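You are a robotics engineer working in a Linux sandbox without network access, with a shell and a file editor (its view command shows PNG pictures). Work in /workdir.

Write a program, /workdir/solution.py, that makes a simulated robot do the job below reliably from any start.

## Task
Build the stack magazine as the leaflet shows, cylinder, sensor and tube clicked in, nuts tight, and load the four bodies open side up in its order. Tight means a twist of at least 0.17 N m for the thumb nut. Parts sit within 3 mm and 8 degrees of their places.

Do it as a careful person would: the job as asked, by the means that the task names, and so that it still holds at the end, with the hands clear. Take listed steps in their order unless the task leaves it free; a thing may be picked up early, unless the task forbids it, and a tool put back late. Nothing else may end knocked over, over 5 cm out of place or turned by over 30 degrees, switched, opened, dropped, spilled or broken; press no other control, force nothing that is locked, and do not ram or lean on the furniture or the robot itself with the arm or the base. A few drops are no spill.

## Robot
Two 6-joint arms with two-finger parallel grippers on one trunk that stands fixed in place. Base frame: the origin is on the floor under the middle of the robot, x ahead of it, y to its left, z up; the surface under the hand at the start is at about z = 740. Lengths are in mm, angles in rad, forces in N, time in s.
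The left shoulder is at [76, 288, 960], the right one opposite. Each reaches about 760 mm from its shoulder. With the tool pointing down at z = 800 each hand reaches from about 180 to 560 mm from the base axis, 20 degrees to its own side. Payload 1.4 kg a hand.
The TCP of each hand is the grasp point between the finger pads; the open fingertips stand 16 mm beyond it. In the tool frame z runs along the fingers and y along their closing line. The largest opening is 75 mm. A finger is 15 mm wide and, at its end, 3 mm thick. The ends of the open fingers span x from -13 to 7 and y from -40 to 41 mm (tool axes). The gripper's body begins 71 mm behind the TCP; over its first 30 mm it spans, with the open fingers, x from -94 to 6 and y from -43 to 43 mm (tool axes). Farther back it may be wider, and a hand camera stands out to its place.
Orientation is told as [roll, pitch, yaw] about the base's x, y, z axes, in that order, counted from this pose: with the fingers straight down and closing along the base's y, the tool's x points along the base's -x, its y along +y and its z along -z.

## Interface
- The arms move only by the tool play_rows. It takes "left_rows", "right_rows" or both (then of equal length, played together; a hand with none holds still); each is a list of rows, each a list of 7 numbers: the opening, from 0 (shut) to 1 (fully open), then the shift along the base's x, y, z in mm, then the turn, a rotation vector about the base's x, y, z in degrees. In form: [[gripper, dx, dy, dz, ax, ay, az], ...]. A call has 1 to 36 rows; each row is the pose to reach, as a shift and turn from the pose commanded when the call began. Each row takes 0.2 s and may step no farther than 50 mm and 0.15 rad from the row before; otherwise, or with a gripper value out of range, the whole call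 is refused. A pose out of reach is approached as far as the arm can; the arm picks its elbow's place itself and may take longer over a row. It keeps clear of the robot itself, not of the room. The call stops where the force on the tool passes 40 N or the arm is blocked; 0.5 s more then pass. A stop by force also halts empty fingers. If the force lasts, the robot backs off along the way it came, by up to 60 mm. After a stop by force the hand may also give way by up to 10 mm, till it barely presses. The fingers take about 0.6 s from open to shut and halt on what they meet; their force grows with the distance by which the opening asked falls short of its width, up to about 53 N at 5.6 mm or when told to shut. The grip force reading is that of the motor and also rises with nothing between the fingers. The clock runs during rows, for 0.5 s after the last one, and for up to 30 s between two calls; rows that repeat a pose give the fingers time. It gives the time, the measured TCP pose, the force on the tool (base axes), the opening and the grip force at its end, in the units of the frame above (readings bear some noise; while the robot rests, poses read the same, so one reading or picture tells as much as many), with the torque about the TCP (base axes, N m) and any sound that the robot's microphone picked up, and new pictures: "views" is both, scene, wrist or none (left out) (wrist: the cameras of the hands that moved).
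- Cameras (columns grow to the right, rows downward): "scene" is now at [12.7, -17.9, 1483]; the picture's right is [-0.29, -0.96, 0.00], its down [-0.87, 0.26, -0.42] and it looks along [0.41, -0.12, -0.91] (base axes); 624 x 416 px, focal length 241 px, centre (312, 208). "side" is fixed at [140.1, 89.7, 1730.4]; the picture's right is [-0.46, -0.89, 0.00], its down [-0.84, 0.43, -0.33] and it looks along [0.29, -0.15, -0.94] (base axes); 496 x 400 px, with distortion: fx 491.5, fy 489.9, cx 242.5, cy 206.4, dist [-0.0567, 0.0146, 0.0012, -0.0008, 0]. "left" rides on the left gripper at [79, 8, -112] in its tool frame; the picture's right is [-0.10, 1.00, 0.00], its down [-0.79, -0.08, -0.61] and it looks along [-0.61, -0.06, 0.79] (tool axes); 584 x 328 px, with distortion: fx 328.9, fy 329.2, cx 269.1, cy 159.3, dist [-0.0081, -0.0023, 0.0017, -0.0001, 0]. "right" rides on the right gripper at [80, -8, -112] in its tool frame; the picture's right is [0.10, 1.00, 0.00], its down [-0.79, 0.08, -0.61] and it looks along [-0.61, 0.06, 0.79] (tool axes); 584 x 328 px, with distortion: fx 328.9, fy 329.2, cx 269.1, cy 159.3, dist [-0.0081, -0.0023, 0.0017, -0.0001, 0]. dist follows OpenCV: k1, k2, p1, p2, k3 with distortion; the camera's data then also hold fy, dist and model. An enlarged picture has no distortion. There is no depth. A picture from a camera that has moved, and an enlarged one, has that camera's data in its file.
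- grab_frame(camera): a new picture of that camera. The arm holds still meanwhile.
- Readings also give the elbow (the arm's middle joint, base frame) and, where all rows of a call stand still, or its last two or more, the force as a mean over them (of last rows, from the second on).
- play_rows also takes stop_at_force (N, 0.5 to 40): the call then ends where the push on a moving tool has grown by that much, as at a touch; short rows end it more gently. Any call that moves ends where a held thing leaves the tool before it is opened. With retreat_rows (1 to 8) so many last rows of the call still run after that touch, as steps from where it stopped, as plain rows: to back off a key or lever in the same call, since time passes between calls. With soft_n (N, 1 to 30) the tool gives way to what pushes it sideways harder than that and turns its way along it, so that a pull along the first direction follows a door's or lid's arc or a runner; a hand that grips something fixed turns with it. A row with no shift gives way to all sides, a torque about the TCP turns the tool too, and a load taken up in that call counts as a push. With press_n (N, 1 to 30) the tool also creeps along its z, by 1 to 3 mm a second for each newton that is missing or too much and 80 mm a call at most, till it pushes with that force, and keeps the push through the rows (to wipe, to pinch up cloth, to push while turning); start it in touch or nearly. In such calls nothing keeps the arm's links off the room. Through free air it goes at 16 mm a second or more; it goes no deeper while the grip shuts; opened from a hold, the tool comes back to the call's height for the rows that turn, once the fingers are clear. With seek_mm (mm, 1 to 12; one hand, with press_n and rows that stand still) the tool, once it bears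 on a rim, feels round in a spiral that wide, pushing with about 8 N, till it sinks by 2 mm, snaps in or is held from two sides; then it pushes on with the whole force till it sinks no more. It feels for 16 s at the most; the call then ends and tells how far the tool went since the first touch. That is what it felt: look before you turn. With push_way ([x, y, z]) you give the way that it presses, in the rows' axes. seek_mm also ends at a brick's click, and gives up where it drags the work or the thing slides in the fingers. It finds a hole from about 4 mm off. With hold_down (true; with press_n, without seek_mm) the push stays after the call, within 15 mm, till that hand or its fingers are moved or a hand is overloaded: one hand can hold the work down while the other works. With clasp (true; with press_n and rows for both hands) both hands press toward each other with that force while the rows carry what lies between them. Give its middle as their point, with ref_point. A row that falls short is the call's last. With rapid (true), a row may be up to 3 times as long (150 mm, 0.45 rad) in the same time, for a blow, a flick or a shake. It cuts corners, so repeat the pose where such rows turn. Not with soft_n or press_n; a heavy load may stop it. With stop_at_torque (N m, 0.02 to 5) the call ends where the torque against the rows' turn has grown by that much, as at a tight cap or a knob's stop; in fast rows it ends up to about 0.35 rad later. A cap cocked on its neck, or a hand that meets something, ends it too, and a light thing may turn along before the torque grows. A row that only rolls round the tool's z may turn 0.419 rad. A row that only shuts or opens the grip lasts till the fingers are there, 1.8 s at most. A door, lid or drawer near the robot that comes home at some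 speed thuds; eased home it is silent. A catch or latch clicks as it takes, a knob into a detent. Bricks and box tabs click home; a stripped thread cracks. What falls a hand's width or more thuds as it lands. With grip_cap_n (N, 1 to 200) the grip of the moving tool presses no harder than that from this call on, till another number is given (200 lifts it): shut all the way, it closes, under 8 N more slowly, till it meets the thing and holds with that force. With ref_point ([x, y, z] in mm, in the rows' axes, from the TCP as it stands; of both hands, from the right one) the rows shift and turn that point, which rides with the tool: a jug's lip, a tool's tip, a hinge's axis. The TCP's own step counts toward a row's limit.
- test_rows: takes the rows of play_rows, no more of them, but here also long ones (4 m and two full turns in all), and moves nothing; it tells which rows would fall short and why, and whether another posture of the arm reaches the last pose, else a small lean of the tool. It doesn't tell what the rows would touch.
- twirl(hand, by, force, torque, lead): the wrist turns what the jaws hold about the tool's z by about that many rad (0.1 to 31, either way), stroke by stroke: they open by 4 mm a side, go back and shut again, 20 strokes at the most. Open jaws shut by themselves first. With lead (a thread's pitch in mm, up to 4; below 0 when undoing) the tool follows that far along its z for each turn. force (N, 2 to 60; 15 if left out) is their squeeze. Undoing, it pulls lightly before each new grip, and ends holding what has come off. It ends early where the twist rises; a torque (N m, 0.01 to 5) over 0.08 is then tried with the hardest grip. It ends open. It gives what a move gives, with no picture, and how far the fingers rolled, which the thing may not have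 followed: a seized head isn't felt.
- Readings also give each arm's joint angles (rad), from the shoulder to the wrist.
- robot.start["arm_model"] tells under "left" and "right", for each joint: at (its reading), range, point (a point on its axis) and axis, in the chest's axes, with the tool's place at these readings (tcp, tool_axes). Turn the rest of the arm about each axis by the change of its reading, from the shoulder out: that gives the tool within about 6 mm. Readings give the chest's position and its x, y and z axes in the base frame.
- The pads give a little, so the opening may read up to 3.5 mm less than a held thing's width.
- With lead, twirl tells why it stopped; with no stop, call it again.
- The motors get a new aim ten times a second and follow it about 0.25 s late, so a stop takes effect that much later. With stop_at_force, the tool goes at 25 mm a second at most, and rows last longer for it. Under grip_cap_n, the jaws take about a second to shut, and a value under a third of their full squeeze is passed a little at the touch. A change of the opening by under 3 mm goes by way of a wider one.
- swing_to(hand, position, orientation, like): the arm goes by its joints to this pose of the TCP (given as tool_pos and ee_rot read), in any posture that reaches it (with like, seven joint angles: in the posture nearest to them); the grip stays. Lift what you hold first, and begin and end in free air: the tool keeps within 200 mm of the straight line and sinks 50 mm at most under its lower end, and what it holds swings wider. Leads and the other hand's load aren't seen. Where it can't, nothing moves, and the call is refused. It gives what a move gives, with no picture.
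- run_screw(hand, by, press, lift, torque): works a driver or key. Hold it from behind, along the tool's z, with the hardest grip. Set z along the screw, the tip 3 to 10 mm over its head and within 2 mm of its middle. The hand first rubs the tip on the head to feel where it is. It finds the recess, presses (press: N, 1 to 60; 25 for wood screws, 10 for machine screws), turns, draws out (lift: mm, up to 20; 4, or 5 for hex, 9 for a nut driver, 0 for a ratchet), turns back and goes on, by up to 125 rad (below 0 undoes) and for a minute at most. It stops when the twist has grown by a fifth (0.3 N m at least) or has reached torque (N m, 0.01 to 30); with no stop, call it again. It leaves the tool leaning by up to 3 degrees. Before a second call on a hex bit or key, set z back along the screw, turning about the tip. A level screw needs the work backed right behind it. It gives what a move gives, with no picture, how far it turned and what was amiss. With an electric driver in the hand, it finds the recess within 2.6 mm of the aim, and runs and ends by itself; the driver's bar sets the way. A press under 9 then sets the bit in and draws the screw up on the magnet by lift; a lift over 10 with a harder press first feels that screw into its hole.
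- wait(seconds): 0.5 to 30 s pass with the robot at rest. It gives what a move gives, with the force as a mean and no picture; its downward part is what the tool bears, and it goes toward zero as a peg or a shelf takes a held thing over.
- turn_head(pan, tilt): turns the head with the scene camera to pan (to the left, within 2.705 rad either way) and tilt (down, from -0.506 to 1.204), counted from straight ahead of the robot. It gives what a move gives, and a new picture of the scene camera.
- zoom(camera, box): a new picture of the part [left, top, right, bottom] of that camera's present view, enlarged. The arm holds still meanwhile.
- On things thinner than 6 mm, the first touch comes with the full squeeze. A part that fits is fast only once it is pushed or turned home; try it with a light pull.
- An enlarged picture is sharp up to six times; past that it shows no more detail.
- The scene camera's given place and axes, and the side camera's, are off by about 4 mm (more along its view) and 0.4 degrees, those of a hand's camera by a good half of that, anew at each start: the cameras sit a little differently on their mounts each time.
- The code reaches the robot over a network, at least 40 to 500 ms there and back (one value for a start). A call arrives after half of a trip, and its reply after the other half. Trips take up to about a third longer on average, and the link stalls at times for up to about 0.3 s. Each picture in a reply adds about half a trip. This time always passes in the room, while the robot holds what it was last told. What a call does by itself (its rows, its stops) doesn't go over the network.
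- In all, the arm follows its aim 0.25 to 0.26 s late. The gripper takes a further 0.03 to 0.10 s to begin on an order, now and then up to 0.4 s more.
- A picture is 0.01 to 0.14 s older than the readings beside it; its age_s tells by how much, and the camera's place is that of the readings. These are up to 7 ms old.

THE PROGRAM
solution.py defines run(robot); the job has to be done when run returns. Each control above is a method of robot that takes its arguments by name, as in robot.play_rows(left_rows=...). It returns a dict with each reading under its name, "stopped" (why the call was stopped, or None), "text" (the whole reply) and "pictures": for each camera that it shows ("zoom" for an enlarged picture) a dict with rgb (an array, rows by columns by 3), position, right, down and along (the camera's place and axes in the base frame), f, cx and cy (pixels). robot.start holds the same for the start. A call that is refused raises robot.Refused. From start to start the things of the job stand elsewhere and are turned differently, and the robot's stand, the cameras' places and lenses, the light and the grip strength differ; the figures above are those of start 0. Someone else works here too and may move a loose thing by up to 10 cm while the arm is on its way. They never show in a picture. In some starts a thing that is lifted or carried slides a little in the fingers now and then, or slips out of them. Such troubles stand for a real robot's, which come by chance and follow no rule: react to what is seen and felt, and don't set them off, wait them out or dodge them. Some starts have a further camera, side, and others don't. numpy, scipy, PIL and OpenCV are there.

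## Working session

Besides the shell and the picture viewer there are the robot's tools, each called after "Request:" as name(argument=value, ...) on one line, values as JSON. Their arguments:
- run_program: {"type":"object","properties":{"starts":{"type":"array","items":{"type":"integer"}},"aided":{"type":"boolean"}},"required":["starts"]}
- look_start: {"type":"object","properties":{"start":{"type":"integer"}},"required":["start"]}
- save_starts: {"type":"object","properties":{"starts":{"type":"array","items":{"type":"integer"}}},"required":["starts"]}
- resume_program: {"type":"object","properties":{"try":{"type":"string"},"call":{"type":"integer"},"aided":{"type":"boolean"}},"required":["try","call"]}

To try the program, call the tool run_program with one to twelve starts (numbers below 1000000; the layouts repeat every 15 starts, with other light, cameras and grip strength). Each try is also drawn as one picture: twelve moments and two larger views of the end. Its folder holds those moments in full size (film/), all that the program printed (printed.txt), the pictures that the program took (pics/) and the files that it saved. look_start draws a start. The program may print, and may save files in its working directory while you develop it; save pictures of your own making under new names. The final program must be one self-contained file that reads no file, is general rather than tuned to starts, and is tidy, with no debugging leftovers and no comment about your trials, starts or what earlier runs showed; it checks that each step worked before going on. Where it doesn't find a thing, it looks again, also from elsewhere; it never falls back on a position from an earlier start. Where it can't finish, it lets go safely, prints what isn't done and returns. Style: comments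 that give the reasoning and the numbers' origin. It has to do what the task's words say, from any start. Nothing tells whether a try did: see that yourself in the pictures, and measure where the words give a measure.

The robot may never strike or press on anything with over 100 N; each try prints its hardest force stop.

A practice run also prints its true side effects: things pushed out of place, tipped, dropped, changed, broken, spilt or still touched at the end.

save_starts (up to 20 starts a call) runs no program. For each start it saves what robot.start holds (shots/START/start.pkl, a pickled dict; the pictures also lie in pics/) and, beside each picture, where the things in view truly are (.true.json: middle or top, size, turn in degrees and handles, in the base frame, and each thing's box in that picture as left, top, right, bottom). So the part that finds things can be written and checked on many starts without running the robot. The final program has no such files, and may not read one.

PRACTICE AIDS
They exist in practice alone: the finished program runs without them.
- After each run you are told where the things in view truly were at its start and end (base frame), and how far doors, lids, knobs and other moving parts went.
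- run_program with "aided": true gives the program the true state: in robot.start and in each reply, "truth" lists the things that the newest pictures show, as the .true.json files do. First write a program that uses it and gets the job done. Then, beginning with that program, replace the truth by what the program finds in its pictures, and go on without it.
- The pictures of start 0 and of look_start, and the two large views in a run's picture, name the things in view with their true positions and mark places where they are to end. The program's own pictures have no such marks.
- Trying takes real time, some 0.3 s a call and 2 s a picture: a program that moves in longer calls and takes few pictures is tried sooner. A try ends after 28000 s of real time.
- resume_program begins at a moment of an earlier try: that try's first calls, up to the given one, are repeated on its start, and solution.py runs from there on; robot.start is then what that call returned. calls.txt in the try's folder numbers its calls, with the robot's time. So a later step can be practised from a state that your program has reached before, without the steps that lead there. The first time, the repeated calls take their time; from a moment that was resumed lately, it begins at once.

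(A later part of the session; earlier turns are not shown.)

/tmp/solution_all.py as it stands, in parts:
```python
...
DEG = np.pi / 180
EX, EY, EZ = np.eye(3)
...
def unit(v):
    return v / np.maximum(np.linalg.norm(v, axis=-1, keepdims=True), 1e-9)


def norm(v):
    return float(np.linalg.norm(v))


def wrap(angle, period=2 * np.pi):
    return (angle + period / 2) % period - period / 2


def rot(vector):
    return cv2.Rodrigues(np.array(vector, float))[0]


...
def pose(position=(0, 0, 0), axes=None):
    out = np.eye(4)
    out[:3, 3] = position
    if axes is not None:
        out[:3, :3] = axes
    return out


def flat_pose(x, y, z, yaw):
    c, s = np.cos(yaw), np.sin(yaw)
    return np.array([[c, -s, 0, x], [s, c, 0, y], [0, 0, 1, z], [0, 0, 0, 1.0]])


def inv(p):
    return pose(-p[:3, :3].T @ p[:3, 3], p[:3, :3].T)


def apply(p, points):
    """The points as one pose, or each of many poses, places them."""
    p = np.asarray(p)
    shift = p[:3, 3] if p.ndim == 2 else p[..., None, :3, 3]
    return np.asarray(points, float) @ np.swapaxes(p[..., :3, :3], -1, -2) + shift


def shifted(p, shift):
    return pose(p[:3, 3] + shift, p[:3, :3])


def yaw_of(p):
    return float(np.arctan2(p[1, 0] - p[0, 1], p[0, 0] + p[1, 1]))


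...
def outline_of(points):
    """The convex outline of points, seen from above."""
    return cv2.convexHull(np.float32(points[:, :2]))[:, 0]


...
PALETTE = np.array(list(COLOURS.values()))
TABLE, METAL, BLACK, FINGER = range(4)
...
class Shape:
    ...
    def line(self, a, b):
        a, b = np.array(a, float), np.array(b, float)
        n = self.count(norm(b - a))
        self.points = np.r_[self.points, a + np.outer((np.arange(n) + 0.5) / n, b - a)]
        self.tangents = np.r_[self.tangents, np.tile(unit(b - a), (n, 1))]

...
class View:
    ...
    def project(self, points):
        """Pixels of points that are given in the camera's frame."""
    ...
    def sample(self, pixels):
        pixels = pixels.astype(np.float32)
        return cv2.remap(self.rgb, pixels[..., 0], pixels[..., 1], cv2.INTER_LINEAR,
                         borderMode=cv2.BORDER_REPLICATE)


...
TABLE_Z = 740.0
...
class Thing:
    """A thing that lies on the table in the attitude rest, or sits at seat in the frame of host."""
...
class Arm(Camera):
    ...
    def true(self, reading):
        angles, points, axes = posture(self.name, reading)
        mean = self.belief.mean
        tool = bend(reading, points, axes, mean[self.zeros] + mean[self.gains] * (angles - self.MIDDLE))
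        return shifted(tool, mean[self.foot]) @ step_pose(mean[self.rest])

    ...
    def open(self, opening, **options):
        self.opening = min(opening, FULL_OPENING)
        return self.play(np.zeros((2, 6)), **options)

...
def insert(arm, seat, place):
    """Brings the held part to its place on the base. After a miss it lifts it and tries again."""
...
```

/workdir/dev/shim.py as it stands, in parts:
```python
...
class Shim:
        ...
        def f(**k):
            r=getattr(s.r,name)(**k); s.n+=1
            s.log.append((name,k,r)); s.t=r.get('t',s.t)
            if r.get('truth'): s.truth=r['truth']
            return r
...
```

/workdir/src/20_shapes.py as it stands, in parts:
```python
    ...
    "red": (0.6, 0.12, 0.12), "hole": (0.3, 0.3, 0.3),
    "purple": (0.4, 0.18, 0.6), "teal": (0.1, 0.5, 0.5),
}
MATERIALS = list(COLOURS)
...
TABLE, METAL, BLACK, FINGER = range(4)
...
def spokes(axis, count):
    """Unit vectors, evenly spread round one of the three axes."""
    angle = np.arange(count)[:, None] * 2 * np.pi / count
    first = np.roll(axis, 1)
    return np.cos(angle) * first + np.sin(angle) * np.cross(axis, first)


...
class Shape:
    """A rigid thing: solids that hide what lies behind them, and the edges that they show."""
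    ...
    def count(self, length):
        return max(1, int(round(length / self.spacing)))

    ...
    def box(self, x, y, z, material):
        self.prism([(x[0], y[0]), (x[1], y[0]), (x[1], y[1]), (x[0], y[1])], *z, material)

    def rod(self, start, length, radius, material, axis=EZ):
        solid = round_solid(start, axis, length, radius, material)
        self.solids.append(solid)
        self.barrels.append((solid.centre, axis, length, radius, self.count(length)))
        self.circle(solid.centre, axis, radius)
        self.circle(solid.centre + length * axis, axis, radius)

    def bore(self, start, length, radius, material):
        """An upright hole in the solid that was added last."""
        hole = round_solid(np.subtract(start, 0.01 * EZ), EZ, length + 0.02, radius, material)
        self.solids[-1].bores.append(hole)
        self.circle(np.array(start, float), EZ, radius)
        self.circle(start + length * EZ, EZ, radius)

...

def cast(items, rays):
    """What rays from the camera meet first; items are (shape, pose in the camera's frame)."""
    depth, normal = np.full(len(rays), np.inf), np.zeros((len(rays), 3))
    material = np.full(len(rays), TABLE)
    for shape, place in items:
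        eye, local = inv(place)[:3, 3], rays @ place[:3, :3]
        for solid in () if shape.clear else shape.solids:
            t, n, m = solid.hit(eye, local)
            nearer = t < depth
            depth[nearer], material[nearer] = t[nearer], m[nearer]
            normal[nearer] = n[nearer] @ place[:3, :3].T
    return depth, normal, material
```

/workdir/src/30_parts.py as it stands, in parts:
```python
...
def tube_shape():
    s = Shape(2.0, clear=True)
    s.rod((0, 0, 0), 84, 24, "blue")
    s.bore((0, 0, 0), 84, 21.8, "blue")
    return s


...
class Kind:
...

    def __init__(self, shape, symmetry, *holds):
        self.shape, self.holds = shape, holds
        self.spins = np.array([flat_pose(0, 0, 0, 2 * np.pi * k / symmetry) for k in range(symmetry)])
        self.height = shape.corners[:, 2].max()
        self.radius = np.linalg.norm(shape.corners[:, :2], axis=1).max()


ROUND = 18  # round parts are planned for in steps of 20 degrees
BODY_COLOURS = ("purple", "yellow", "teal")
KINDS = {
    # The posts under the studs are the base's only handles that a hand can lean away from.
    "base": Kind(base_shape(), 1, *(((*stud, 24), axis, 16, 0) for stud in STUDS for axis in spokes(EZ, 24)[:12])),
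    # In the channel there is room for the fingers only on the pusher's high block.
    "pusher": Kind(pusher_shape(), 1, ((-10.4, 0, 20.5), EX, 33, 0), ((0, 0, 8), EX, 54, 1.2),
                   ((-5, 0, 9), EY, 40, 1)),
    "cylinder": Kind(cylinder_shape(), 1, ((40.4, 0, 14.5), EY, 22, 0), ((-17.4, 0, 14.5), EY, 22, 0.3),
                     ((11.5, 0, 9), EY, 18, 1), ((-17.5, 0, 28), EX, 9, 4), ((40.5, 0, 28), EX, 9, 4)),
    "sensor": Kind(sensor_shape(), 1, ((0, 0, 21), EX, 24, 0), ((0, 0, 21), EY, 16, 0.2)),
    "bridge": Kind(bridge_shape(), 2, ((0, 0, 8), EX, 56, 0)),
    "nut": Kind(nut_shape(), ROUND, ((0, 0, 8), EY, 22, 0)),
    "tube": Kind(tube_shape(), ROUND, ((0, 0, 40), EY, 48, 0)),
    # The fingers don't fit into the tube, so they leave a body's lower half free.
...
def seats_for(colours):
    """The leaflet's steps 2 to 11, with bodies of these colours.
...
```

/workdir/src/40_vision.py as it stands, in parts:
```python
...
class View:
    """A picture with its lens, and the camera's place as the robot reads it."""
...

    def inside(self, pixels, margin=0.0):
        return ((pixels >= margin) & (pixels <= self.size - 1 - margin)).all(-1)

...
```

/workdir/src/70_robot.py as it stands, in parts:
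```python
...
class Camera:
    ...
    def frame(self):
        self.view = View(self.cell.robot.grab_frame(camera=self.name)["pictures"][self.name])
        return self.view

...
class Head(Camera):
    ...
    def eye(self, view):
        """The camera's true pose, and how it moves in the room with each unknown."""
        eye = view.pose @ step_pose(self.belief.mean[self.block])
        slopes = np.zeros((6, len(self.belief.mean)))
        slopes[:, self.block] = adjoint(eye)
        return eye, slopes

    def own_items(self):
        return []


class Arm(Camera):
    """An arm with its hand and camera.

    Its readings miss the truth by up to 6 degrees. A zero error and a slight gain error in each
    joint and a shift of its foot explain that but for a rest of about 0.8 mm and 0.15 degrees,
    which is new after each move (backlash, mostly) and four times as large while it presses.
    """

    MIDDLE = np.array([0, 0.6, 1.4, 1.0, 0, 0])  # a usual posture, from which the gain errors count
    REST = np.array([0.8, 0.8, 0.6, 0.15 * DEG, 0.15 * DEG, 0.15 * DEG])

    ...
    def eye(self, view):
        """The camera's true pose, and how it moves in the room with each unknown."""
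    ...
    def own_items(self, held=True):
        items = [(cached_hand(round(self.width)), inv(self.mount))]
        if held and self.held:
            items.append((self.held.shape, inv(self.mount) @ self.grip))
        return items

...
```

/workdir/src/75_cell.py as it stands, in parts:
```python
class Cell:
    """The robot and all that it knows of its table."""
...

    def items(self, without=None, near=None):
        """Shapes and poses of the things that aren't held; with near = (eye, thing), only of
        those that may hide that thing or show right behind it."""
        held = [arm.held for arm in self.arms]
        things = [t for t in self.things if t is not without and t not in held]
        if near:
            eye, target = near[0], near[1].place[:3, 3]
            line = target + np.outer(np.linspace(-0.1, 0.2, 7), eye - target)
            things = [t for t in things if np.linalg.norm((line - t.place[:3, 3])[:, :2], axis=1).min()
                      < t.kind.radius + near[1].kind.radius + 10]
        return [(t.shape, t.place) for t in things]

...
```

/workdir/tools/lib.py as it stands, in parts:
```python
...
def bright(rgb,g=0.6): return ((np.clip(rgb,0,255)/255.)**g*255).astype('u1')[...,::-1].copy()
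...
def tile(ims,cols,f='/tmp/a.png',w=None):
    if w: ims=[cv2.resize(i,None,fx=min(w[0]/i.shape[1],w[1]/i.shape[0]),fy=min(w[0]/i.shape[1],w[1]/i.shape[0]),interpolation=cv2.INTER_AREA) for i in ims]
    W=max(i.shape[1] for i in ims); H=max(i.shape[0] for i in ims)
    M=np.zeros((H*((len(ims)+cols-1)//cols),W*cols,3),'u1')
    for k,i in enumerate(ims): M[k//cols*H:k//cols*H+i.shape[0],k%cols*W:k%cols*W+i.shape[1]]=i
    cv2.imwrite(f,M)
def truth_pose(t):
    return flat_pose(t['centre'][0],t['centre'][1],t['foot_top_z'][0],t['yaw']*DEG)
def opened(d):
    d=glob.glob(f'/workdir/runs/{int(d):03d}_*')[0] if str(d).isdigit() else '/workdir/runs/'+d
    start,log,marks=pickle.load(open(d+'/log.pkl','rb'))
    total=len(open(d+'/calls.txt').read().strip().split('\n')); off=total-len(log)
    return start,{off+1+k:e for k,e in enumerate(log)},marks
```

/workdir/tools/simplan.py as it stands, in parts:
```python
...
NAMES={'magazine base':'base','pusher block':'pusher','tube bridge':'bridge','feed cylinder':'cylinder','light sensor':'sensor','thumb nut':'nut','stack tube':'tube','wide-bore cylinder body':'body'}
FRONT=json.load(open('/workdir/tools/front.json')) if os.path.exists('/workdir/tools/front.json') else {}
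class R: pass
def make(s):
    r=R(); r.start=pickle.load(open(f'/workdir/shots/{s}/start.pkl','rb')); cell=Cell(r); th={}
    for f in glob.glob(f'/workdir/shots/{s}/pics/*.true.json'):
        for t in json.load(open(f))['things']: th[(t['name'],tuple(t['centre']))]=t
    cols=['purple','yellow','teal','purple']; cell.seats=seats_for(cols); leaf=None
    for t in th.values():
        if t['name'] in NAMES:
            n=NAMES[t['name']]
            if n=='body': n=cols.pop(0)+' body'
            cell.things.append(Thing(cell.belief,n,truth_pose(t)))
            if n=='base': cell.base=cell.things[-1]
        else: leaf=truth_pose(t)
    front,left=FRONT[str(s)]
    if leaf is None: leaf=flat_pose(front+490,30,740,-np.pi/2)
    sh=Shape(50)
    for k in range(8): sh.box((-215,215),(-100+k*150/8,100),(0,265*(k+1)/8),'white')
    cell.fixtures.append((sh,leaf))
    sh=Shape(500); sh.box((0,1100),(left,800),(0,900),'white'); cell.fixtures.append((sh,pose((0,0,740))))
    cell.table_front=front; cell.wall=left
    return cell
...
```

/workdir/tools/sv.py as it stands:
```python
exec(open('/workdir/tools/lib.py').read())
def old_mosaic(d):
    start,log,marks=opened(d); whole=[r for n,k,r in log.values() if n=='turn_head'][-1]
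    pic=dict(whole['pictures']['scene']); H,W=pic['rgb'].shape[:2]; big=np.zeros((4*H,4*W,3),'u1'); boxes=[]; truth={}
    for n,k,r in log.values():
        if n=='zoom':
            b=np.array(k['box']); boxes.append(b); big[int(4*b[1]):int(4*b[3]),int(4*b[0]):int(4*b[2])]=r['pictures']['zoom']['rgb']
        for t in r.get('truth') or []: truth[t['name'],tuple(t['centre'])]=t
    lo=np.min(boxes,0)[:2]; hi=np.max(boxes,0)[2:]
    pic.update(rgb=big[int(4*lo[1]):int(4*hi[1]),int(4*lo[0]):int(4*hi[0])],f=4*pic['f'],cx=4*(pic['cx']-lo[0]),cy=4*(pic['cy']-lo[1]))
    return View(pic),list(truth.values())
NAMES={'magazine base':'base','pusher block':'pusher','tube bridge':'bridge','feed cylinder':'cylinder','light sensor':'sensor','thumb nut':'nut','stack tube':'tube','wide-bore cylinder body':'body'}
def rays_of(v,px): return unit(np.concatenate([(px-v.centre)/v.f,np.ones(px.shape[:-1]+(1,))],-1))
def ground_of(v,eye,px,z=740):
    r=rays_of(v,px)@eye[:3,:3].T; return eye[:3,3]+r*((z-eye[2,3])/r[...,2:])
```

View /tmp/a.png

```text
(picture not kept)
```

```bash
cd /workdir; export OMP_NUM_THREADS=1
cat > /tmp/t3.py <<'E'
exec(open('/workdir/tools/sv.py').read())
import json
ims=[]
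for s in (0,1,2,7):
    v,tr=old_mosaic(f'015_start{s+15}')
    t=[t for f in glob.glob(f'shots/{s}/pics/*.true.json') for t in json.load(open(f))['things'] if t['name'] not in NAMES][0]
    print({k:t[k] for k in t if k!='box'})
    P=truth_pose(t); u,w=np.meshgrid(np.arange(-230,230,0.5),np.arange(320,-20,-0.5))
    pts=np.stack([u,-96+w*np.cos(60*DEG),w*np.sin(60*DEG)],-1)
    px=v.project(apply(inv(v.pose)@P,pts)); im=bright(v.sample(px),0.8)
    for a in range(-200,201,50): cv2.line(im,(int((a+230)*2),0),(int((a+230)*2),8),(0,0,255)); cv2.putText(im,str(a),(int((a+230)*2)-10,20),0,0.4,(0,0,255))
    for a in range(0,301,50): cv2.line(im,(0,int((320-a)*2)),(8,int((320-a)*2)),(0,0,255)); cv2.putText(im,str(a),(10,int((320-a)*2)+4),0,0.4,(0,0,255))
    ims.append(im)
tile(ims[:2],2)
E
python3 /tmp/t3.py
```

```text
{'name': 'magazine leaflet', 'centre': [748.0, 38.0, 873.0], 'size': [420.0, 193.0, 265.0], 'yaw': -94.0, 'tilt': 0, 'foot_top_z': [740.0, 1005.0]}
{'name': 'magazine leaflet', 'centre': [738.0, 90.0, 873.0], 'size': [420.0, 193.0, 265.0], 'yaw': -97.0, 'tilt': 0, 'foot_top_z': [740.0, 1005.0]}
{'name': 'magazine leaflet', 'centre': [751.0, 43.0, 873.0], 'size': [420.0, 193.0, 265.0], 'yaw': -72.0, 'tilt': 0, 'foot_top_z': [740.0, 1005.0]}
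{'name': 'magazine leaflet', 'centre': [709.0, 17.0, 873.0], 'size': [420.0, 193.0, 265.0], 'yaw': -92.0, 'tilt': 0, 'foot_top_z': [740.0, 1005.0]}
```

View /tmp/a.png

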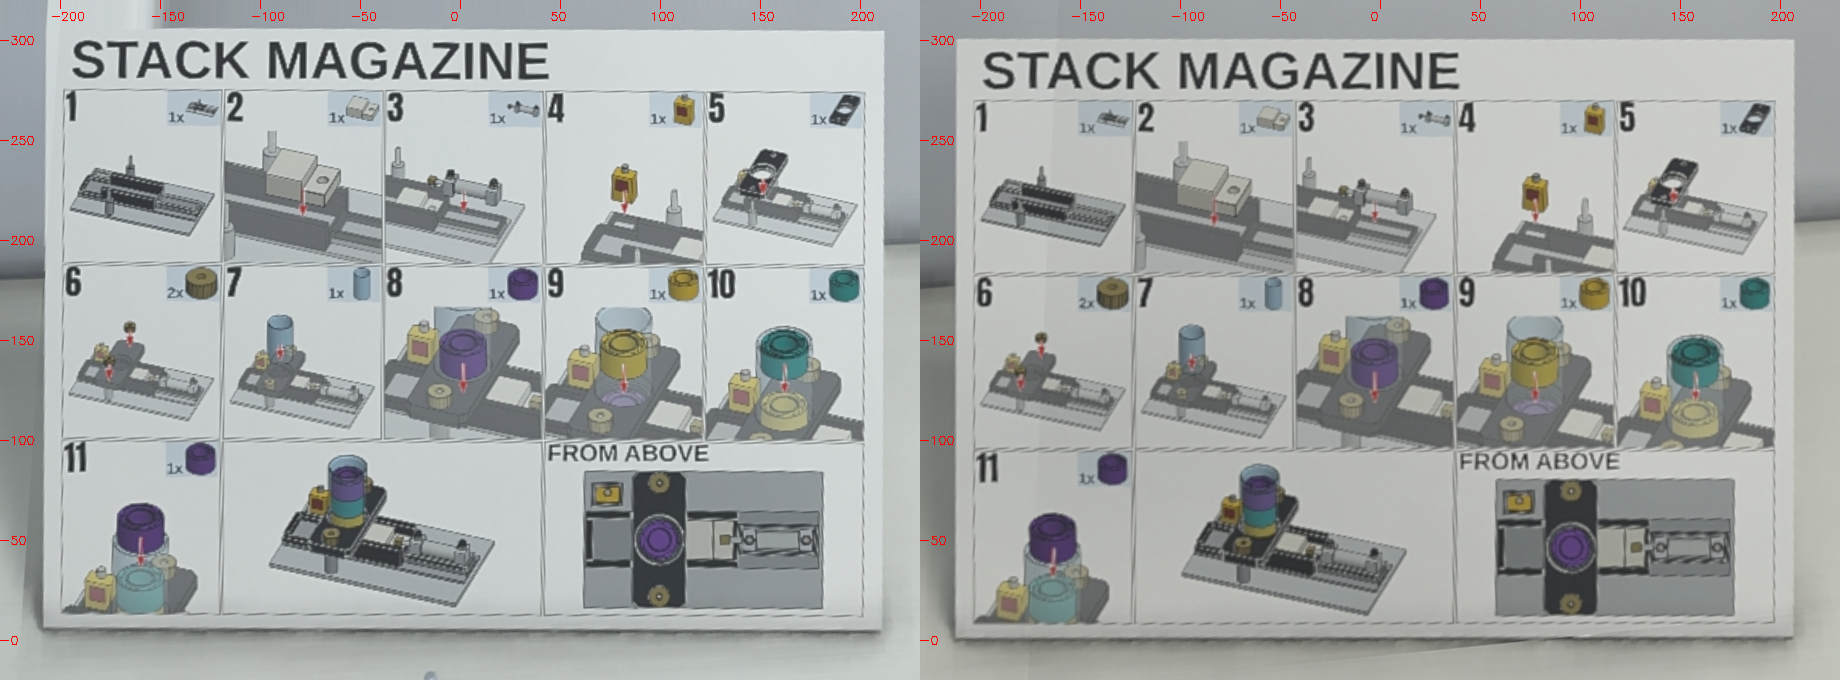

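```bash
cd /workdir; export OMP_NUM_THREADS=1; python3 - <<'E'
import re
def sub(f,a,b,n=1):
    s=open(f).read(); assert s.count(a)>=1,(f,a); open(f,'w').write(s.replace(a,b) if n==0 else s.replace(a,b,n))
sub('src/20_shapes.py','''    "purple": (0.4, 0.18, 0.6), "teal": (0.1, 0.5, 0.5),
''','''    "purple": (0.4, 0.18, 0.6), "teal": (0.1, 0.5, 0.5), "clear": (0.5, 0.65, 0.8),
''')
sub('src/20_shapes.py','''def cast(items, rays):
    """What rays from the camera meet first; items are (shape, pose in the camera's frame)."""''','''def cast(items, rays, see_through=True):
    """What rays from the camera meet first; items are (shape, pose in the camera's frame)."""''')
sub('src/20_shapes.py','() if shape.clear else shape.solids','() if shape.clear and see_through else shape.solids')
sub('src/30_parts.py','''    s.rod((0, 0, 0), 84, 24, "blue")
    s.bore((0, 0, 0), 84, 21.8, "blue")''','''    s.rod((0, 0, 0), 84, 24, "clear")
    s.bore((0, 0, 0), 84, 21.8, "clear")''')
sub('src/40_vision.py','''    def inside(self, pixels''','''    def rays(self, pixels):
        """The directions in which pixels look, but for the slight distortion."""
        return unit(np.insert((pixels - self.centre) / self.f, 2, 1.0, -1))

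    def inside(self, pixels''')
sub('src/70_robot.py','''    def own_items(self):
        return []
''','''    def own_items(self):
        return []

    def mosaic(self):
        """The table and the leaflet in one large picture, put together from nine enlarged ones."""
        robot = self.cell.robot
        self.view = View(robot.turn_head(pan=0.0, tilt=0.9)["pictures"]["scene"])
        tile = self.view.size / 4
        nearest = self.view.project(apply(inv(self.view.pose), (200, 0, TABLE_Z)))
        corner = np.clip(np.rint(nearest - tile * (1.5, 3)), 0, tile)
        tiles = [[robot.zoom(camera="scene", box=(np.tile(corner + tile * (i, j), 2) + (0, 0, *tile)).tolist())
                  ["pictures"]["zoom"] for i in range(3)] for j in range(3)]
        return View({**tiles[0][0], "rgb": np.vstack([np.hstack([t["rgb"] for t in row]) for row in tiles])})
''')
E
cat > src/90_survey.py <<'E'


# ---------------------------------------------------------------------------
# The survey: what lies where on the table, and what the leaflet asks for.
# ---------------------------------------------------------------------------

# How each material differs from the table round it, as mean and deviation: in the logarithm of
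# its brightness, of red over green and of blue over green. Shadows hardly change the last two.
LOOKS = {
    "table": ((-0.08, 0.2), (0, 0.012), (0, 0.011)), "white": ((0, 0.25), (0, 0.012), (0.031, 0.011)),
    "metal": ((-0.35, 0.3), (-0.04, 0.025), (0.1, 0.03)), "label": ((0.1, 0.15), (-0.03, 0.02), (0.1, 0.02)),
    "black": ((-1.6, 0.4), (-0.04, 0.04), (0.14, 0.06)), "hole": ((-1.4, 0.6), (0, 0.7), (0, 0.8)),
    "yellow": ((-0.8, 0.5), (0.17, 0.05), (-1.1, 0.35)), "brass": ((-0.65, 0.3), (0.09, 0.03), (-0.39, 0.08)),
    "blue": ((-0.65, 0.2), (-0.35, 0.13), (0.55, 0.13)), "red": ((-0.77, 0.3), (0.29, 0.07), (-0.18, 0.16)),
    "purple": ((-1.1, 0.5), (0.37, 0.15), (0.75, 0.25)), "teal": ((-1.1, 0.5), (-0.9, 0.35), (0.04, 0.04)),
    "clear": ((-0.43, 0.2), (-0.26, 0.07), (0.23, 0.07)),
}
LEAST_MATCH = 0.6  # the share of a thing's picture that must look as expected


class Scene:
    """A picture of the table, with the chance of each material at every second pixel."""

    def __init__(self, camera, view):
        self.camera, self.view, self.eye = camera, view, camera.eye(view)[0]
        self.grid = np.stack(np.meshgrid(*(np.arange(0.0, n, 2) for n in view.size)), -1)
        self.ground = self.on_level(self.grid, TABLE_Z)
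        r, g, b = np.moveaxis(np.log(cv2.GaussianBlur(view.rgb, (0, 0), 1.0)[::2, ::2] + 8), -1, 0)
        looks = np.stack([(r + g + b) / 3, r - g, b - g], -1)
        # The table fills most of the middle. From there a smooth fit follows the light across it.
        u, v = np.moveaxis(self.grid / view.size - 0.5, -1, 0)
        terms = np.stack([u ** 0, u, v, u * u, u * v, v * v], -1)
        middle = (np.abs(self.ground[..., :2] - (490, -20)) < (140, 400)).all(-1)
        rest = looks - np.median(looks[middle], 0)
        for region in (middle, self.ground[..., 0] < 800, self.ground[..., 0] < 800):
            bare = region & (np.abs(rest) < (0.25, 0.018, 0.018)).all(-1)
            rest = looks - terms @ np.linalg.lstsq(terms[bare][::7], looks[bare][::7], rcond=None)[0]
        self.chances = np.zeros((len(MATERIALS), *u.shape), np.float32)
        for name, look in LOOKS.items():
            mean, deviation = np.transpose(look)
            square = (((rest - mean) / deviation) ** 2).sum(-1)
            self.chances[MATERIALS.index(name)] = (1 + square / 8) ** -6 / deviation.prod() ** 0.5
        self.chances /= self.chances.sum(0) + 0.2  # the rest is for what looks like none of them
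        self.claimed = np.zeros(u.shape, bool)

    def on_level(self, pixels, z):
        rays = self.view.rays(pixels) @ self.eye[:3, :3].T
        return self.eye[:3, 3] + rays * (z - self.eye[2, 3]) / np.minimum(rays[..., 2:], -0.01)

    def pixels(self, points):
        return self.view.project(apply(inv(self.eye), points))

    def chance(self, points, materials):
        """The chance that these points show those materials; under even where they can't be seen."""
        pixels = self.pixels(points)
        x, y = np.moveaxis(np.rint(np.clip(pixels, 0, self.view.size - 2) / 2).astype(int), -1, 0)
        return np.where(self.view.inside(pixels) & ~self.claimed[y, x], self.chances[materials, y, x], 0.45)

    def claim(self, points, materials):
        """Notes that these materials, within the outline of the points, are accounted for."""
        hull = np.zeros(self.claimed.shape, np.uint8)
        cv2.fillConvexPoly(hull, np.int32(outline_of(self.pixels(points)) / 2), 1)
        self.claimed |= ndimage.binary_dilation(hull, iterations=2) & (self.chances[materials].sum(0) > 0.2)

    def blobs(self, materials, size, height, count):
        """The spots on the table that most look like a patch of these materials, size mm across."""
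        scale = self.view.f[0] / 2 / np.median(np.linalg.norm(self.ground - self.eye[:3, 3], axis=-1))
        cell, (x, y) = self.camera.cell, np.moveaxis(self.ground[..., :2], -1, 0)
        chance = self.chances[materials].sum(0) * (~self.claimed & (x > cell.table_front) & (y < cell.wall) & (x < 900))
        blob = cv2.GaussianBlur(chance, (0, 0), size * scale / 4)
        peaks = (blob == ndimage.maximum_filter(blob, int(size * scale / 2) + 3)) & (blob > 0.1)
        best = self.grid[peaks][np.argsort(-blob[peaks])[:count]]
        return self.on_level(best, TABLE_Z + height / 2) - height / 2 * EZ

    def template(self, parts, place):
        """What should show on a thing at place and in a 5 mm rim round it: points in its frame,
        their materials, and weights that give small marks a say. parts are its shapes and poses."""
        corners = np.concatenate([apply(place @ p, shape.corners) for shape, p in parts])
        pixels = self.pixels(corners)
        rim = 5 * self.view.f[0] / norm(place[:3, 3] - self.eye[:3, 3])
        low, high = pixels.min(0) - rim, pixels.max(0) + rim
        pitch = np.sqrt((high - low).prod() / 900)
        grid = np.stack(np.meshgrid(*(np.arange(a, b, pitch) for a, b in zip(low, high))), -1)
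        rays = self.view.rays(grid).reshape(-1, 3)
        depth, _, materials = cast([(shape, inv(self.eye) @ place @ p) for shape, p in parts], rays, False)
        hit = np.isfinite(depth)
        points = self.on_level(grid, TABLE_Z).reshape(-1, 3)
        points[hit] = apply(self.eye, rays[hit] * depth[hit, None])
        keep = (ndimage.distance_transform_edt(~hit.reshape(grid.shape[:2])) <= max(rim / pitch, 1)).ravel()
        weights = np.bincount(materials[keep])[materials[keep]] ** -0.4
        return apply(inv(place), points[keep]), materials[keep], weights / weights.sum()

    def match(self, template, place, reach=0.0):
        """The best match of a template within reach of place: the share that fits, and the pose."""
        points, materials, weights = template
        steps = np.array(list(itertools.product(np.linspace(-1, 1, 7), repeat=2)))
        for span in (reach, reach / 3, reach / 9):
            shifts = np.insert(steps * span, 2, 0, 1)
            shares = self.chance(apply(place, points) + shifts[:, None], materials) @ weights
            place = shifted(place, shifts[shares.argmax()])
        return shares.max(), place


def best_match(matches):
    return max(matches, key=lambda match: match[0], default=(0.0, None))


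def find_table(scene):
    """The x of the table's front edge and the y of the wall at its left end."""
    xs, ys = np.arange(200, 950, 2), np.arange(-300, 620, 2)
    bare = scene.chance(np.stack(np.meshgrid(xs, ys, [TABLE_Z]), -1)[:, :, 0], TABLE) > 0.6
    return xs[np.argmax(bare[ys < 300].mean(0) > 0.3)], ys[bare[:, xs > 550].mean(1) > 0.1].max(initial=400)


def on_leaflet(right, up):
    """A point of the A3 leaflet, from the middle of its lower edge; it leans back by 30 degrees."""
    return right, up * np.cos(60 * DEG), up * np.sin(60 * DEG)


def in_step(step, left, down):
    """A point of a step's box, from its top right corner. The boxes are 80 by 87.3 mm, five in a row."""
    row, column = divmod(step - 1, 5)
    return on_leaflet(80 * column - 120 - left, 269 - 87.3 * row - down)


def read_leaflet(scene):
    """The leaflet's pose and the colours of the bodies in its steps 8 to 11; None if it can't be read."""
    marks = [(on_leaflet(right, up), "white") for right in range(-205, 206, 41) for up in (6, 291)]
    marks += [(on_leaflet(right, up), "white") for right in (-205, 205) for up in range(30, 290, 30)]
    marks += [((right, -out, 0), "table") for right in range(-205, 206, 41) for out in (8, 20)]
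    marks += [(on_leaflet(right, up), "table") for right in (-230, -217, 217, 230) for up in (20, 50, 80)]
    for step, (left, down) in itertools.product(range(1, 12), ((21, 3), (24, 3), (21, 6), (24, 6))):
        marks += [(in_step(step, left, down), "metal"), (in_step(step, left + 10, down), "white")]  # the pale blue inset
    marks += [(in_step(4, 10, 9), "yellow"), (in_step(6, 10, 9), "brass")] * 4
    points, materials = np.array([mark[0] for mark in marks]), np.array([MATERIALS.index(mark[1]) for mark in marks])
    template = points, materials, np.full(len(marks), 1 / len(marks))
    starts = itertools.product(range(560, 900, 30), range(-240, 241, 30), np.arange(-125, -54, 5) * DEG)
    starts = np.array([flat_pose(x, y, TABLE_Z, yaw) for x, y, yaw in starts])
    starts = starts[np.argsort(-scene.chance(apply(starts, points), materials).mean(1))[:25]]
    share, place = best_match(scene.match(template, start @ flat_pose(0, 0, 0, turn * DEG), 18)
                              for start in starts for turn in (-1.7, 0, 1.7))
    icons = [[in_step(step, 10 + left, 9.5 + down) for left in (-3, 0, 3) for down in (-3, 0, 3)] for step in (8, 9, 10, 11)]
    votes = np.array([scene.chance(apply(place, icons), MATERIALS.index(colour)).mean(1) for colour in BODY_COLOURS])
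    if share < LEAST_MATCH or votes.max(0).min() < 0.5:
        return None
    return place, [BODY_COLOURS[k] for k in votes.argmax(0)]


def easel_shape():
    """The leaflet's stand, as steps that hem it in with 5 mm to spare."""
    s = Shape(500)
    for k in range(8):
        s.box((-215, 215), (19 * k - 5, 200), (0, 33.5 * (k + 1)), "white")
    return s


def materials_of(parts):
    return list({solid.material for shape, _ in parts for solid in shape.solids})


def search(scene, thing):
    """The best match for a thing anywhere in a scene. Only if it isn't upright has it tumbled."""
    parts, kind = scene.camera.cell.parts_of(thing), thing.kind
    spots = scene.blobs(materials_of(parts), 1.5 * kind.radius, kind.height, 6)
    found = []
    for rest in kind.rests:
        alike_turns = len(kind.spins) if abs(rest[2, 2]) > 0.9 else 1
        yaws = np.arange(0, 2 * np.pi / alike_turns - 0.01, 20 * DEG)
        places = [flat_pose(*spot, yaw) @ rest for spot in spots for yaw in yaws]
        matches = [scene.match(scene.template(parts, place), place, 0.4 * kind.radius) for place in places]
        for _, place in sorted(matches, key=lambda match: -match[0])[:3]:
            places = [pose(place[:3, 3], rot(turn * DEG * EZ) @ place[:3, :3]) for turn in range(-12, 13, 4)]
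            share, place = best_match(scene.match(scene.template(parts, p), p, 4) for p in places)
            found.append((share - 0.04 * (rest[2, 2] < 0.9), place))
        if best_match(found)[0] > 0.75:
            break
    return best_match(found)
E
python3 - <<'E'
def sub(f,a,b,n=1):
    s=open(f).read(); assert s.count(a)>=1,(f,a); open(f,'w').write(s.replace(a,b) if n==0 else s.replace(a,b,n))
sub('/workdir/src/30_parts.py','''        self.radius = np.linalg.norm(shape.corners[:, :2], axis=1).max()
''','''        self.radius = np.linalg.norm(shape.corners[:, :2], axis=1).max()
        # The attitudes in which it can lie, upright first, with its middle over the origin.
        self.rests = [pose()]
        for turn in tumbles:
            axes = rot(np.multiply(turn, np.pi / 2))
            corners = shape.corners @ axes.T
            self.rests.append(pose(-np.r_[corners.mean(0)[:2], corners[:, 2].min()], axes))
''')
sub('/workdir/src/30_parts.py','def __init__(self, shape, symmetry, *holds):','def __init__(self, shape, symmetry, *holds, tumbles=(EX, 2 * EX)):')
sub('/workdir/src/30_parts.py','for axis in spokes(EZ, 24)[:12])),','for axis in spokes(EZ, 24)[:12]),\n                 tumbles=()),')
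sub('/workdir/src/30_parts.py','((-5, 0, 9), EY, 40, 1)),','((-5, 0, 9), EY, 40, 1), tumbles=(EX, -EX, -EY, 2 * EX)),')
sub('/workdir/src/30_parts.py','((40.5, 0, 28), EX, 9, 4)),','((40.5, 0, 28), EX, 9, 4),\n                     tumbles=(EX, -EX)),')
sub('/workdir/src/30_parts.py','((0, 0, 21), EY, 16, 0.2)),','((0, 0, 21), EY, 16, 0.2),\n                   tumbles=(EX, -EX, EY, -EY)),')
sub('/workdir/src/30_parts.py','((0, 0, 8), EX, 56, 0)),','((0, 0, 8), EX, 56, 0), tumbles=(2 * EX,)),')
sub('/workdir/src/30_parts.py','((0, 0, 8), EY, 22, 0)),','((0, 0, 8), EY, 22, 0), tumbles=(EY,)),')
sub('/workdir/src/30_parts.py','((0, 0, 40), EY, 48, 0)),','((0, 0, 40), EY, 48, 0), tumbles=(EY,)),')
sub('/workdir/src/30_parts.py','tumbles=(EX, 2 * EX)','tumbles=(EY, 2 * EY)')
sub('/workdir/src/75_cell.py','''    def items(self''','''    def parts_of(self, thing):
        """The shapes of a thing and of all that is fitted to it, with their poses in its frame."""
        return [(thing.shape, pose())] + [(t.shape, t.seat) for t in self.things if t.host is thing]

    def items(self''')
E
cat > /tmp/t4.py <<'E'
exec(open('/workdir/tools/sv.py').read())
import time,json
FRONT=json.load(open('tools/front.json'))
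class R: pass
for s in map(int,sys.argv[1:]):
    v,tr=old_mosaic(f'015_start{s}'); r=R(); r.start=opened(f'015_start{s}')[0]; cell=Cell(r); t0=time.time()
    sc=Scene(cell.head,v); t1=time.time(); cell.table_front,cell.wall=find_table(sc)
    L=read_leaflet(sc); t2=time.time()
    print(s,'table',cell.table_front,cell.wall,FRONT[str(s%15)],'leaflet',L and (apply(L[0],(0,96,0))[:2],round(yaw_of(L[0])/DEG,1),L[1]),f'{t1-t0:.1f} {t2-t1:.1f}')
    if not L: continue
    sc.claim(apply(L[0],easel_shape().corners),list(range(1,len(MATERIALS))))
    out=[]
    for n in sorted(['base']+[x.name for x in seats_for(L[1])],key=lambda n:-KINDS[n].radius):
        th=Thing(cell.belief,n,pose()); t0=time.time(); sh,p=search(sc,th)
        if p is None: out.append(f'{n[:6]} none'); continue
        c=[t for t in tr if NAMES.get(t['name'])==n.split()[-1]]; t=min(c,key=lambda t:norm(np.subtract(t['centre'],p[:3,3])))
        dy=wrap(yaw_of(p)-t['yaw']*DEG,2*np.pi/len(th.kind.spins))/DEG*(len(th.kind.spins)<3)
        out.append(f"{n[:6]} {sh:.2f} {norm(p[:2,3]-t['centre'][:2]):.0f}mm {dy:.0f}d{' TUMB' if p[2,2]<.9 else ''} {time.time()-t0:.1f}s")
        sc.claim(apply(p,th.shape.corners),materials_of([(th.shape,0)])+[MATERIALS.index('hole')])
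    print('   ',' | '.join(out),flush=True)
E
(python3 /tmp/t4.py 15 16 17 18 > /tmp/o1 2>&1 &  python3 /tmp/t4.py 19 20 21 22 > /tmp/o2 2>&1; wait); cat /tmp/o1 /tmp/o2
```

```text
15 table 288 494 [242.0, 500.0] leaflet None 0.4 0.2
16 table 278 494 [240.0, 508.0] leaflet None 0.3 0.2
17 table 244 444 [242.0, 444.0] leaflet None 0.3 0.2
18 table 294 498 [290.0, 444.0] leaflet None 0.3 0.2
19 table 336 496 [340.0, 494.0] leaflet None 0.3 0.2
20 table 312 440 [238.0, 434.0] leaflet None 0.3 0.2
21 table 338 452 [345, 446.0] leaflet None 0.3 0.2
22 table 244 440 [240, 436.0] leaflet None 0.3 0.2
```

```bash
cd /workdir; export OMP_NUM_THREADS=1; cat > /tmp/t5.py <<'E'
exec(open('/workdir/tools/sv.py').read())
class R: pass
ims=[]
for s in map(int,sys.argv[1:]):
    v,tr=old_mosaic(f'015_start{s}'); r=R(); r.start=opened(f'015_start{s}')[0]; cell=Cell(r)
    sc=Scene(cell.head,v); P=PALETTE.copy(); P[0]=(.5,.7,.3); P[MATERIALS.index('white')]=(1,1,1); P[METAL]=(.6,.6,.9); P[MATERIALS.index('label')]=(1,.6,1)
    ims.append(np.clip(np.einsum('myx,mc->yxc',sc.chances,P)*255,0,255).astype('u1')[...,::-1])
tile(ims,2)
E
python3 /tmp/t5.py 15 16 18 19
```

```text
(no output)
```

View /tmp/a.png

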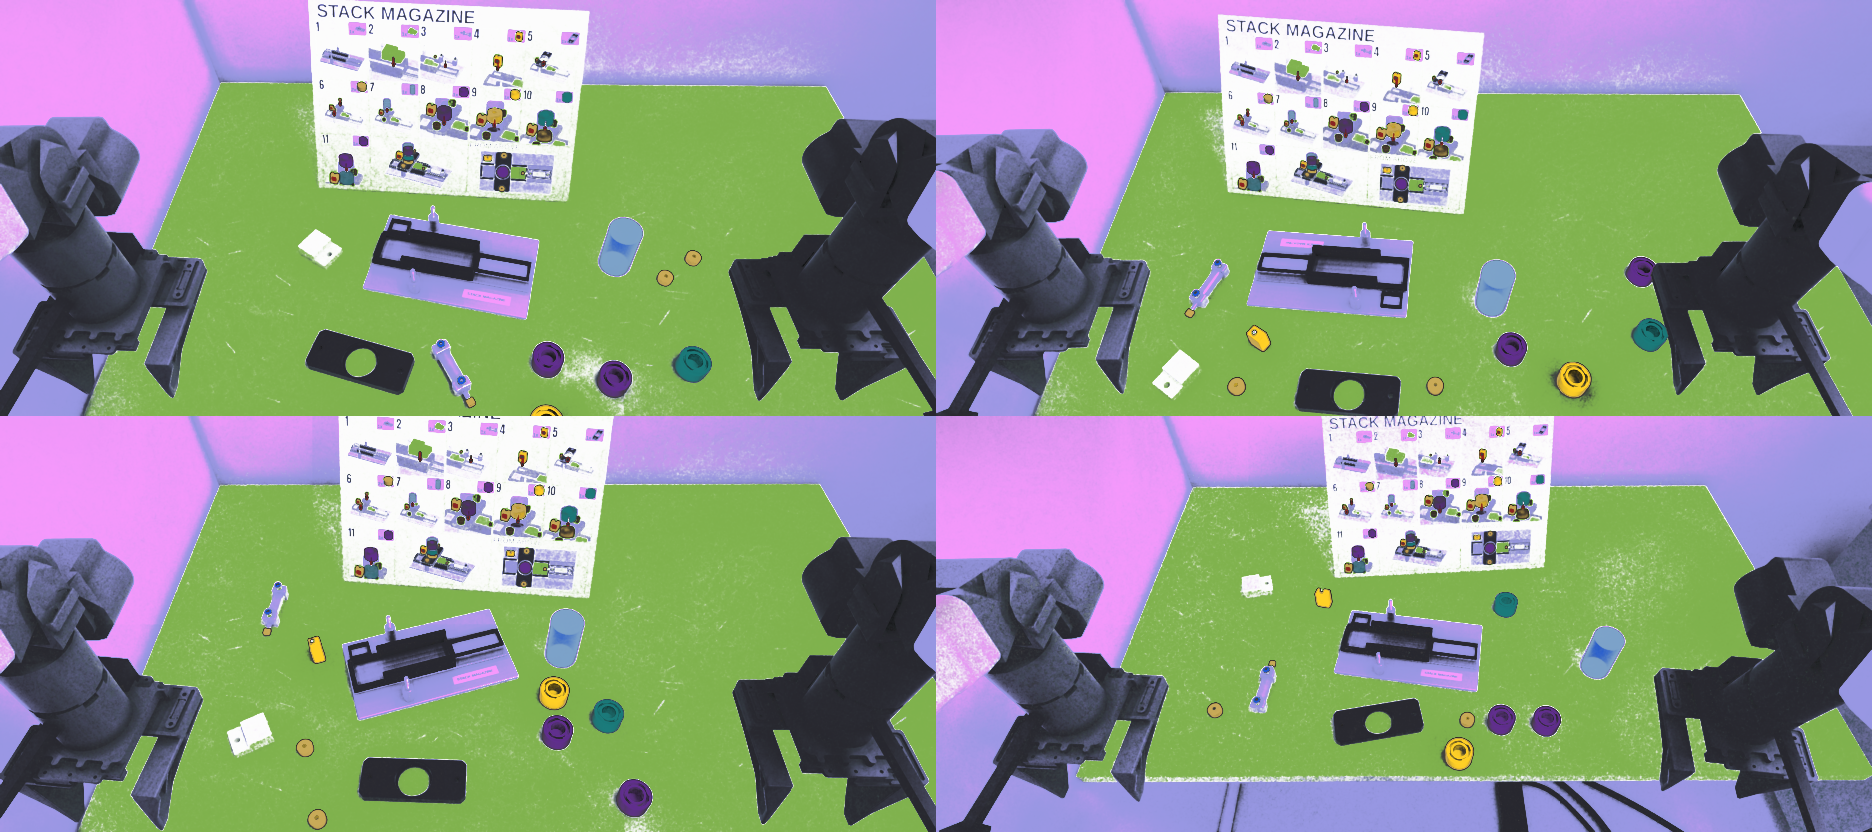

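```bash
cd /workdir; export OMP_NUM_THREADS=1; cat > tools/sub.py <<'E'
def sub(f,a,b,n=1):
    f=f if f.startswith('/') else '/workdir/'+f
    s=open(f).read(); assert s.count(a)>=1,(f,a); open(f,'w').write(s.replace(a,b) if n==0 else s.replace(a,b,n))
E
python3 - <<'E'
exec(open('/workdir/tools/sub.py').read())
f='src/90_survey.py'
sub(f,'''    "metal": ((-0.35, 0.3), (-0.04, 0.025), (0.1, 0.03)), "label": ((0.1, 0.15), (-0.03, 0.02), (0.1, 0.02)),
''','''    "metal": ((-0.25, 0.35), (-0.04, 0.025), (0.1, 0.03)),
''')
sub(f,'''none of them
''','''none of them
        self.chances[MATERIALS.index("label")] = self.chances[METAL]  # they have the same hue
''')
E
(python3 /tmp/t4.py 15 16 17 18 > /tmp/o1 2>&1 &  python3 /tmp/t4.py 19 20 21 22 > /tmp/o2 2>&1; wait); cat /tmp/o1 /tmp/o2
```

```text
15 table 288 494 [242.0, 500.0] leaflet (array([750.3 ,  37.63]), -95.0, ['purple', 'yellow', 'teal', 'purple']) 0.4 0.3
    base 0.85 2mm 2d 1.0s | bridge 0.84 4mm 0d 0.5s | cylind 0.59 1014mm -1d TUMB 3.1s | pusher 0.82 4mm -0d 0.8s | tube 0.74 60mm 0d TUMB 0.6s | purple 0.56 2mm -0d TUMB 1.0s | yellow 0.51 6mm 0d TUMB 0.5s | teal b 0.71 1mm 0d TUMB 0.5s | purple 0.49 9mm -0d TUMB 0.7s | sensor 0.42 998mm -179d 5.0s | nut 0.79 1mm 0d 0.3s | nut 0.78 2mm -0d 0.3s
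16 table 278 494 [240.0, 508.0] leaflet (array([738.01,  94.8 ]), -96.7, ['purple', 'yellow', 'teal', 'purple']) 0.3 0.2
    base 0.85 2mm -1d 1.4s | bridge 0.79 3mm 1d 0.6s | cylind 0.73 1mm -2d 2.9s | pusher 0.80 3mm 2d 0.8s | tube 0.79 6mm 0d 0.1s | purple 0.59 4mm 0d TUMB 0.7s | yellow 0.60 376mm 0d TUMB 1.0s | teal b 0.70 9mm -0d TUMB 0.5s | purple 0.55 10mm -0d TUMB 0.5s | sensor 0.42 1072mm -85d TUMB 4.4s | nut 0.79 4mm 0d 0.2s | nut 0.78 2mm 0d 0.2s
17 table 244 444 [242.0, 444.0] leaflet (array([747.14,  47.48]), -71.7, ['purple', 'yellow', 'teal', 'purple']) 0.3 0.2
    base 0.84 6mm 2d 1.4s | bridge 0.82 4mm -0d 0.5s | cylind 0.62 1038mm 10d TUMB 2.9s | pusher 0.82 3mm 1d 0.9s | tube 0.73 54mm -0d TUMB 0.5s | purple 0.55 30mm 0d TUMB 0.7s | yellow 0.64 283mm 0d TUMB 0.8s | teal b 0.68 4mm -0d TUMB 0.6s | purple 0.54 11mm 0d TUMB 0.5s | sensor 0.42 1047mm 108d TUMB 4.4s | nut 0.79 2mm 0d 0.3s | nut 0.77 6mm 0d 0.2s
18 table 294 498 [290.0, 444.0] leaflet (array([798.97,  -3.7 ]), -95.0, ['purple', 'yellow', 'teal', 'purple']) 0.3 0.2
    base 0.82 4mm 1d 1.4s | bridge 0.81 4mm 2d 0.5s | cylind 0.66 5mm 4d 2.8s | pusher 0.81 5mm -3d 0.9s | tube 0.74 28mm 0d TUMB 0.5s | purple 0.60 3mm 0d TUMB 0.7s | yellow 0.64 359mm -0d TUMB 0.7s | teal b 0.72 3mm -0d TUMB 0.5s | purple 0.55 2mm -0d TUMB 0.4s | sensor 0.54 348mm 69d TUMB 4.5s | nut 0.80 4mm -0d 0.2s | nut 0.78 4mm -0d 0.2s
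19 table 336 496 [340.0, 494.0] leaflet None 0.3 0.2
20 table 312 440 [238.0, 434.0] leaflet (array([747.29, -10.18]), -91.7, ['purple', 'yellow', 'teal', 'purple']) 0.3 0.2
    base 0.86 7mm -0d 1.4s | bridge 0.66 546mm 11d TUMB 1.1s | cylind 0.73 7mm 1d 2.9s | pusher 0.80 5mm 1d 0.8s | tube 0.74 5mm -0d 0.5s | purple 0.59 8mm 0d TUMB 0.8s | yellow 0.39 24mm -0d TUMB 0.4s | teal b 0.72 6mm 0d TUMB 0.5s | purple 0.59 7mm 0d TUMB 0.5s | sensor 0.42 737mm 168d 4.7s | nut 0.80 6mm -0d 0.2s | nut 0.77 7mm -0d 0.2s
21 table 338 452 [345, 446.0] leaflet (array([847.66, 100.52]), -81.7, ['purple', 'yellow', 'teal', 'purple']) 0.3 0.2
    base 0.80 7mm 1d 1.5s | bridge 0.81 8mm -2d 0.5s | cylind 0.69 9mm 0d 3.2s | pusher 0.81 7mm -1d 0.7s | tube 0.66 30mm 0d TUMB 0.6s | purple 0.59 6mm 0d TUMB 0.8s | yellow 0.65 10mm -0d TUMB 0.8s | teal b 0.75 9mm -0d TUMB 0.5s | purple 0.58 8mm 0d TUMB 0.5s | sensor 0.45 942mm 64d TUMB 4.5s | nut 0.79 9mm -0d 0.2s | nut 0.76 8mm 0d 0.2s
22 table 244 440 [240, 436.0] leaflet (array([714.62,  11.15]), -91.7, ['purple', 'yellow', 'teal', 'purple']) 0.3 0.2
    base 0.88 7mm -0d 1.4s | bridge 0.74 5mm 1d 1.1s | cylind 0.71 5mm 0d 2.9s | pusher 0.80 5mm 2d 1.0s | tube 0.73 7mm -0d 0.5s | purple 0.58 9mm 0d TUMB 0.7s | yellow 0.61 8mm 0d TUMB 0.9s | teal b 0.71 8mm -0d TUMB 0.5s | purple 0.58 14mm -0d TUMB 0.5s | sensor 0.42 1134mm 165d TUMB 4.6s | nut 0.78 10mm -0d 0.2s | nut 0.77 7mm -0d 0.3s
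```

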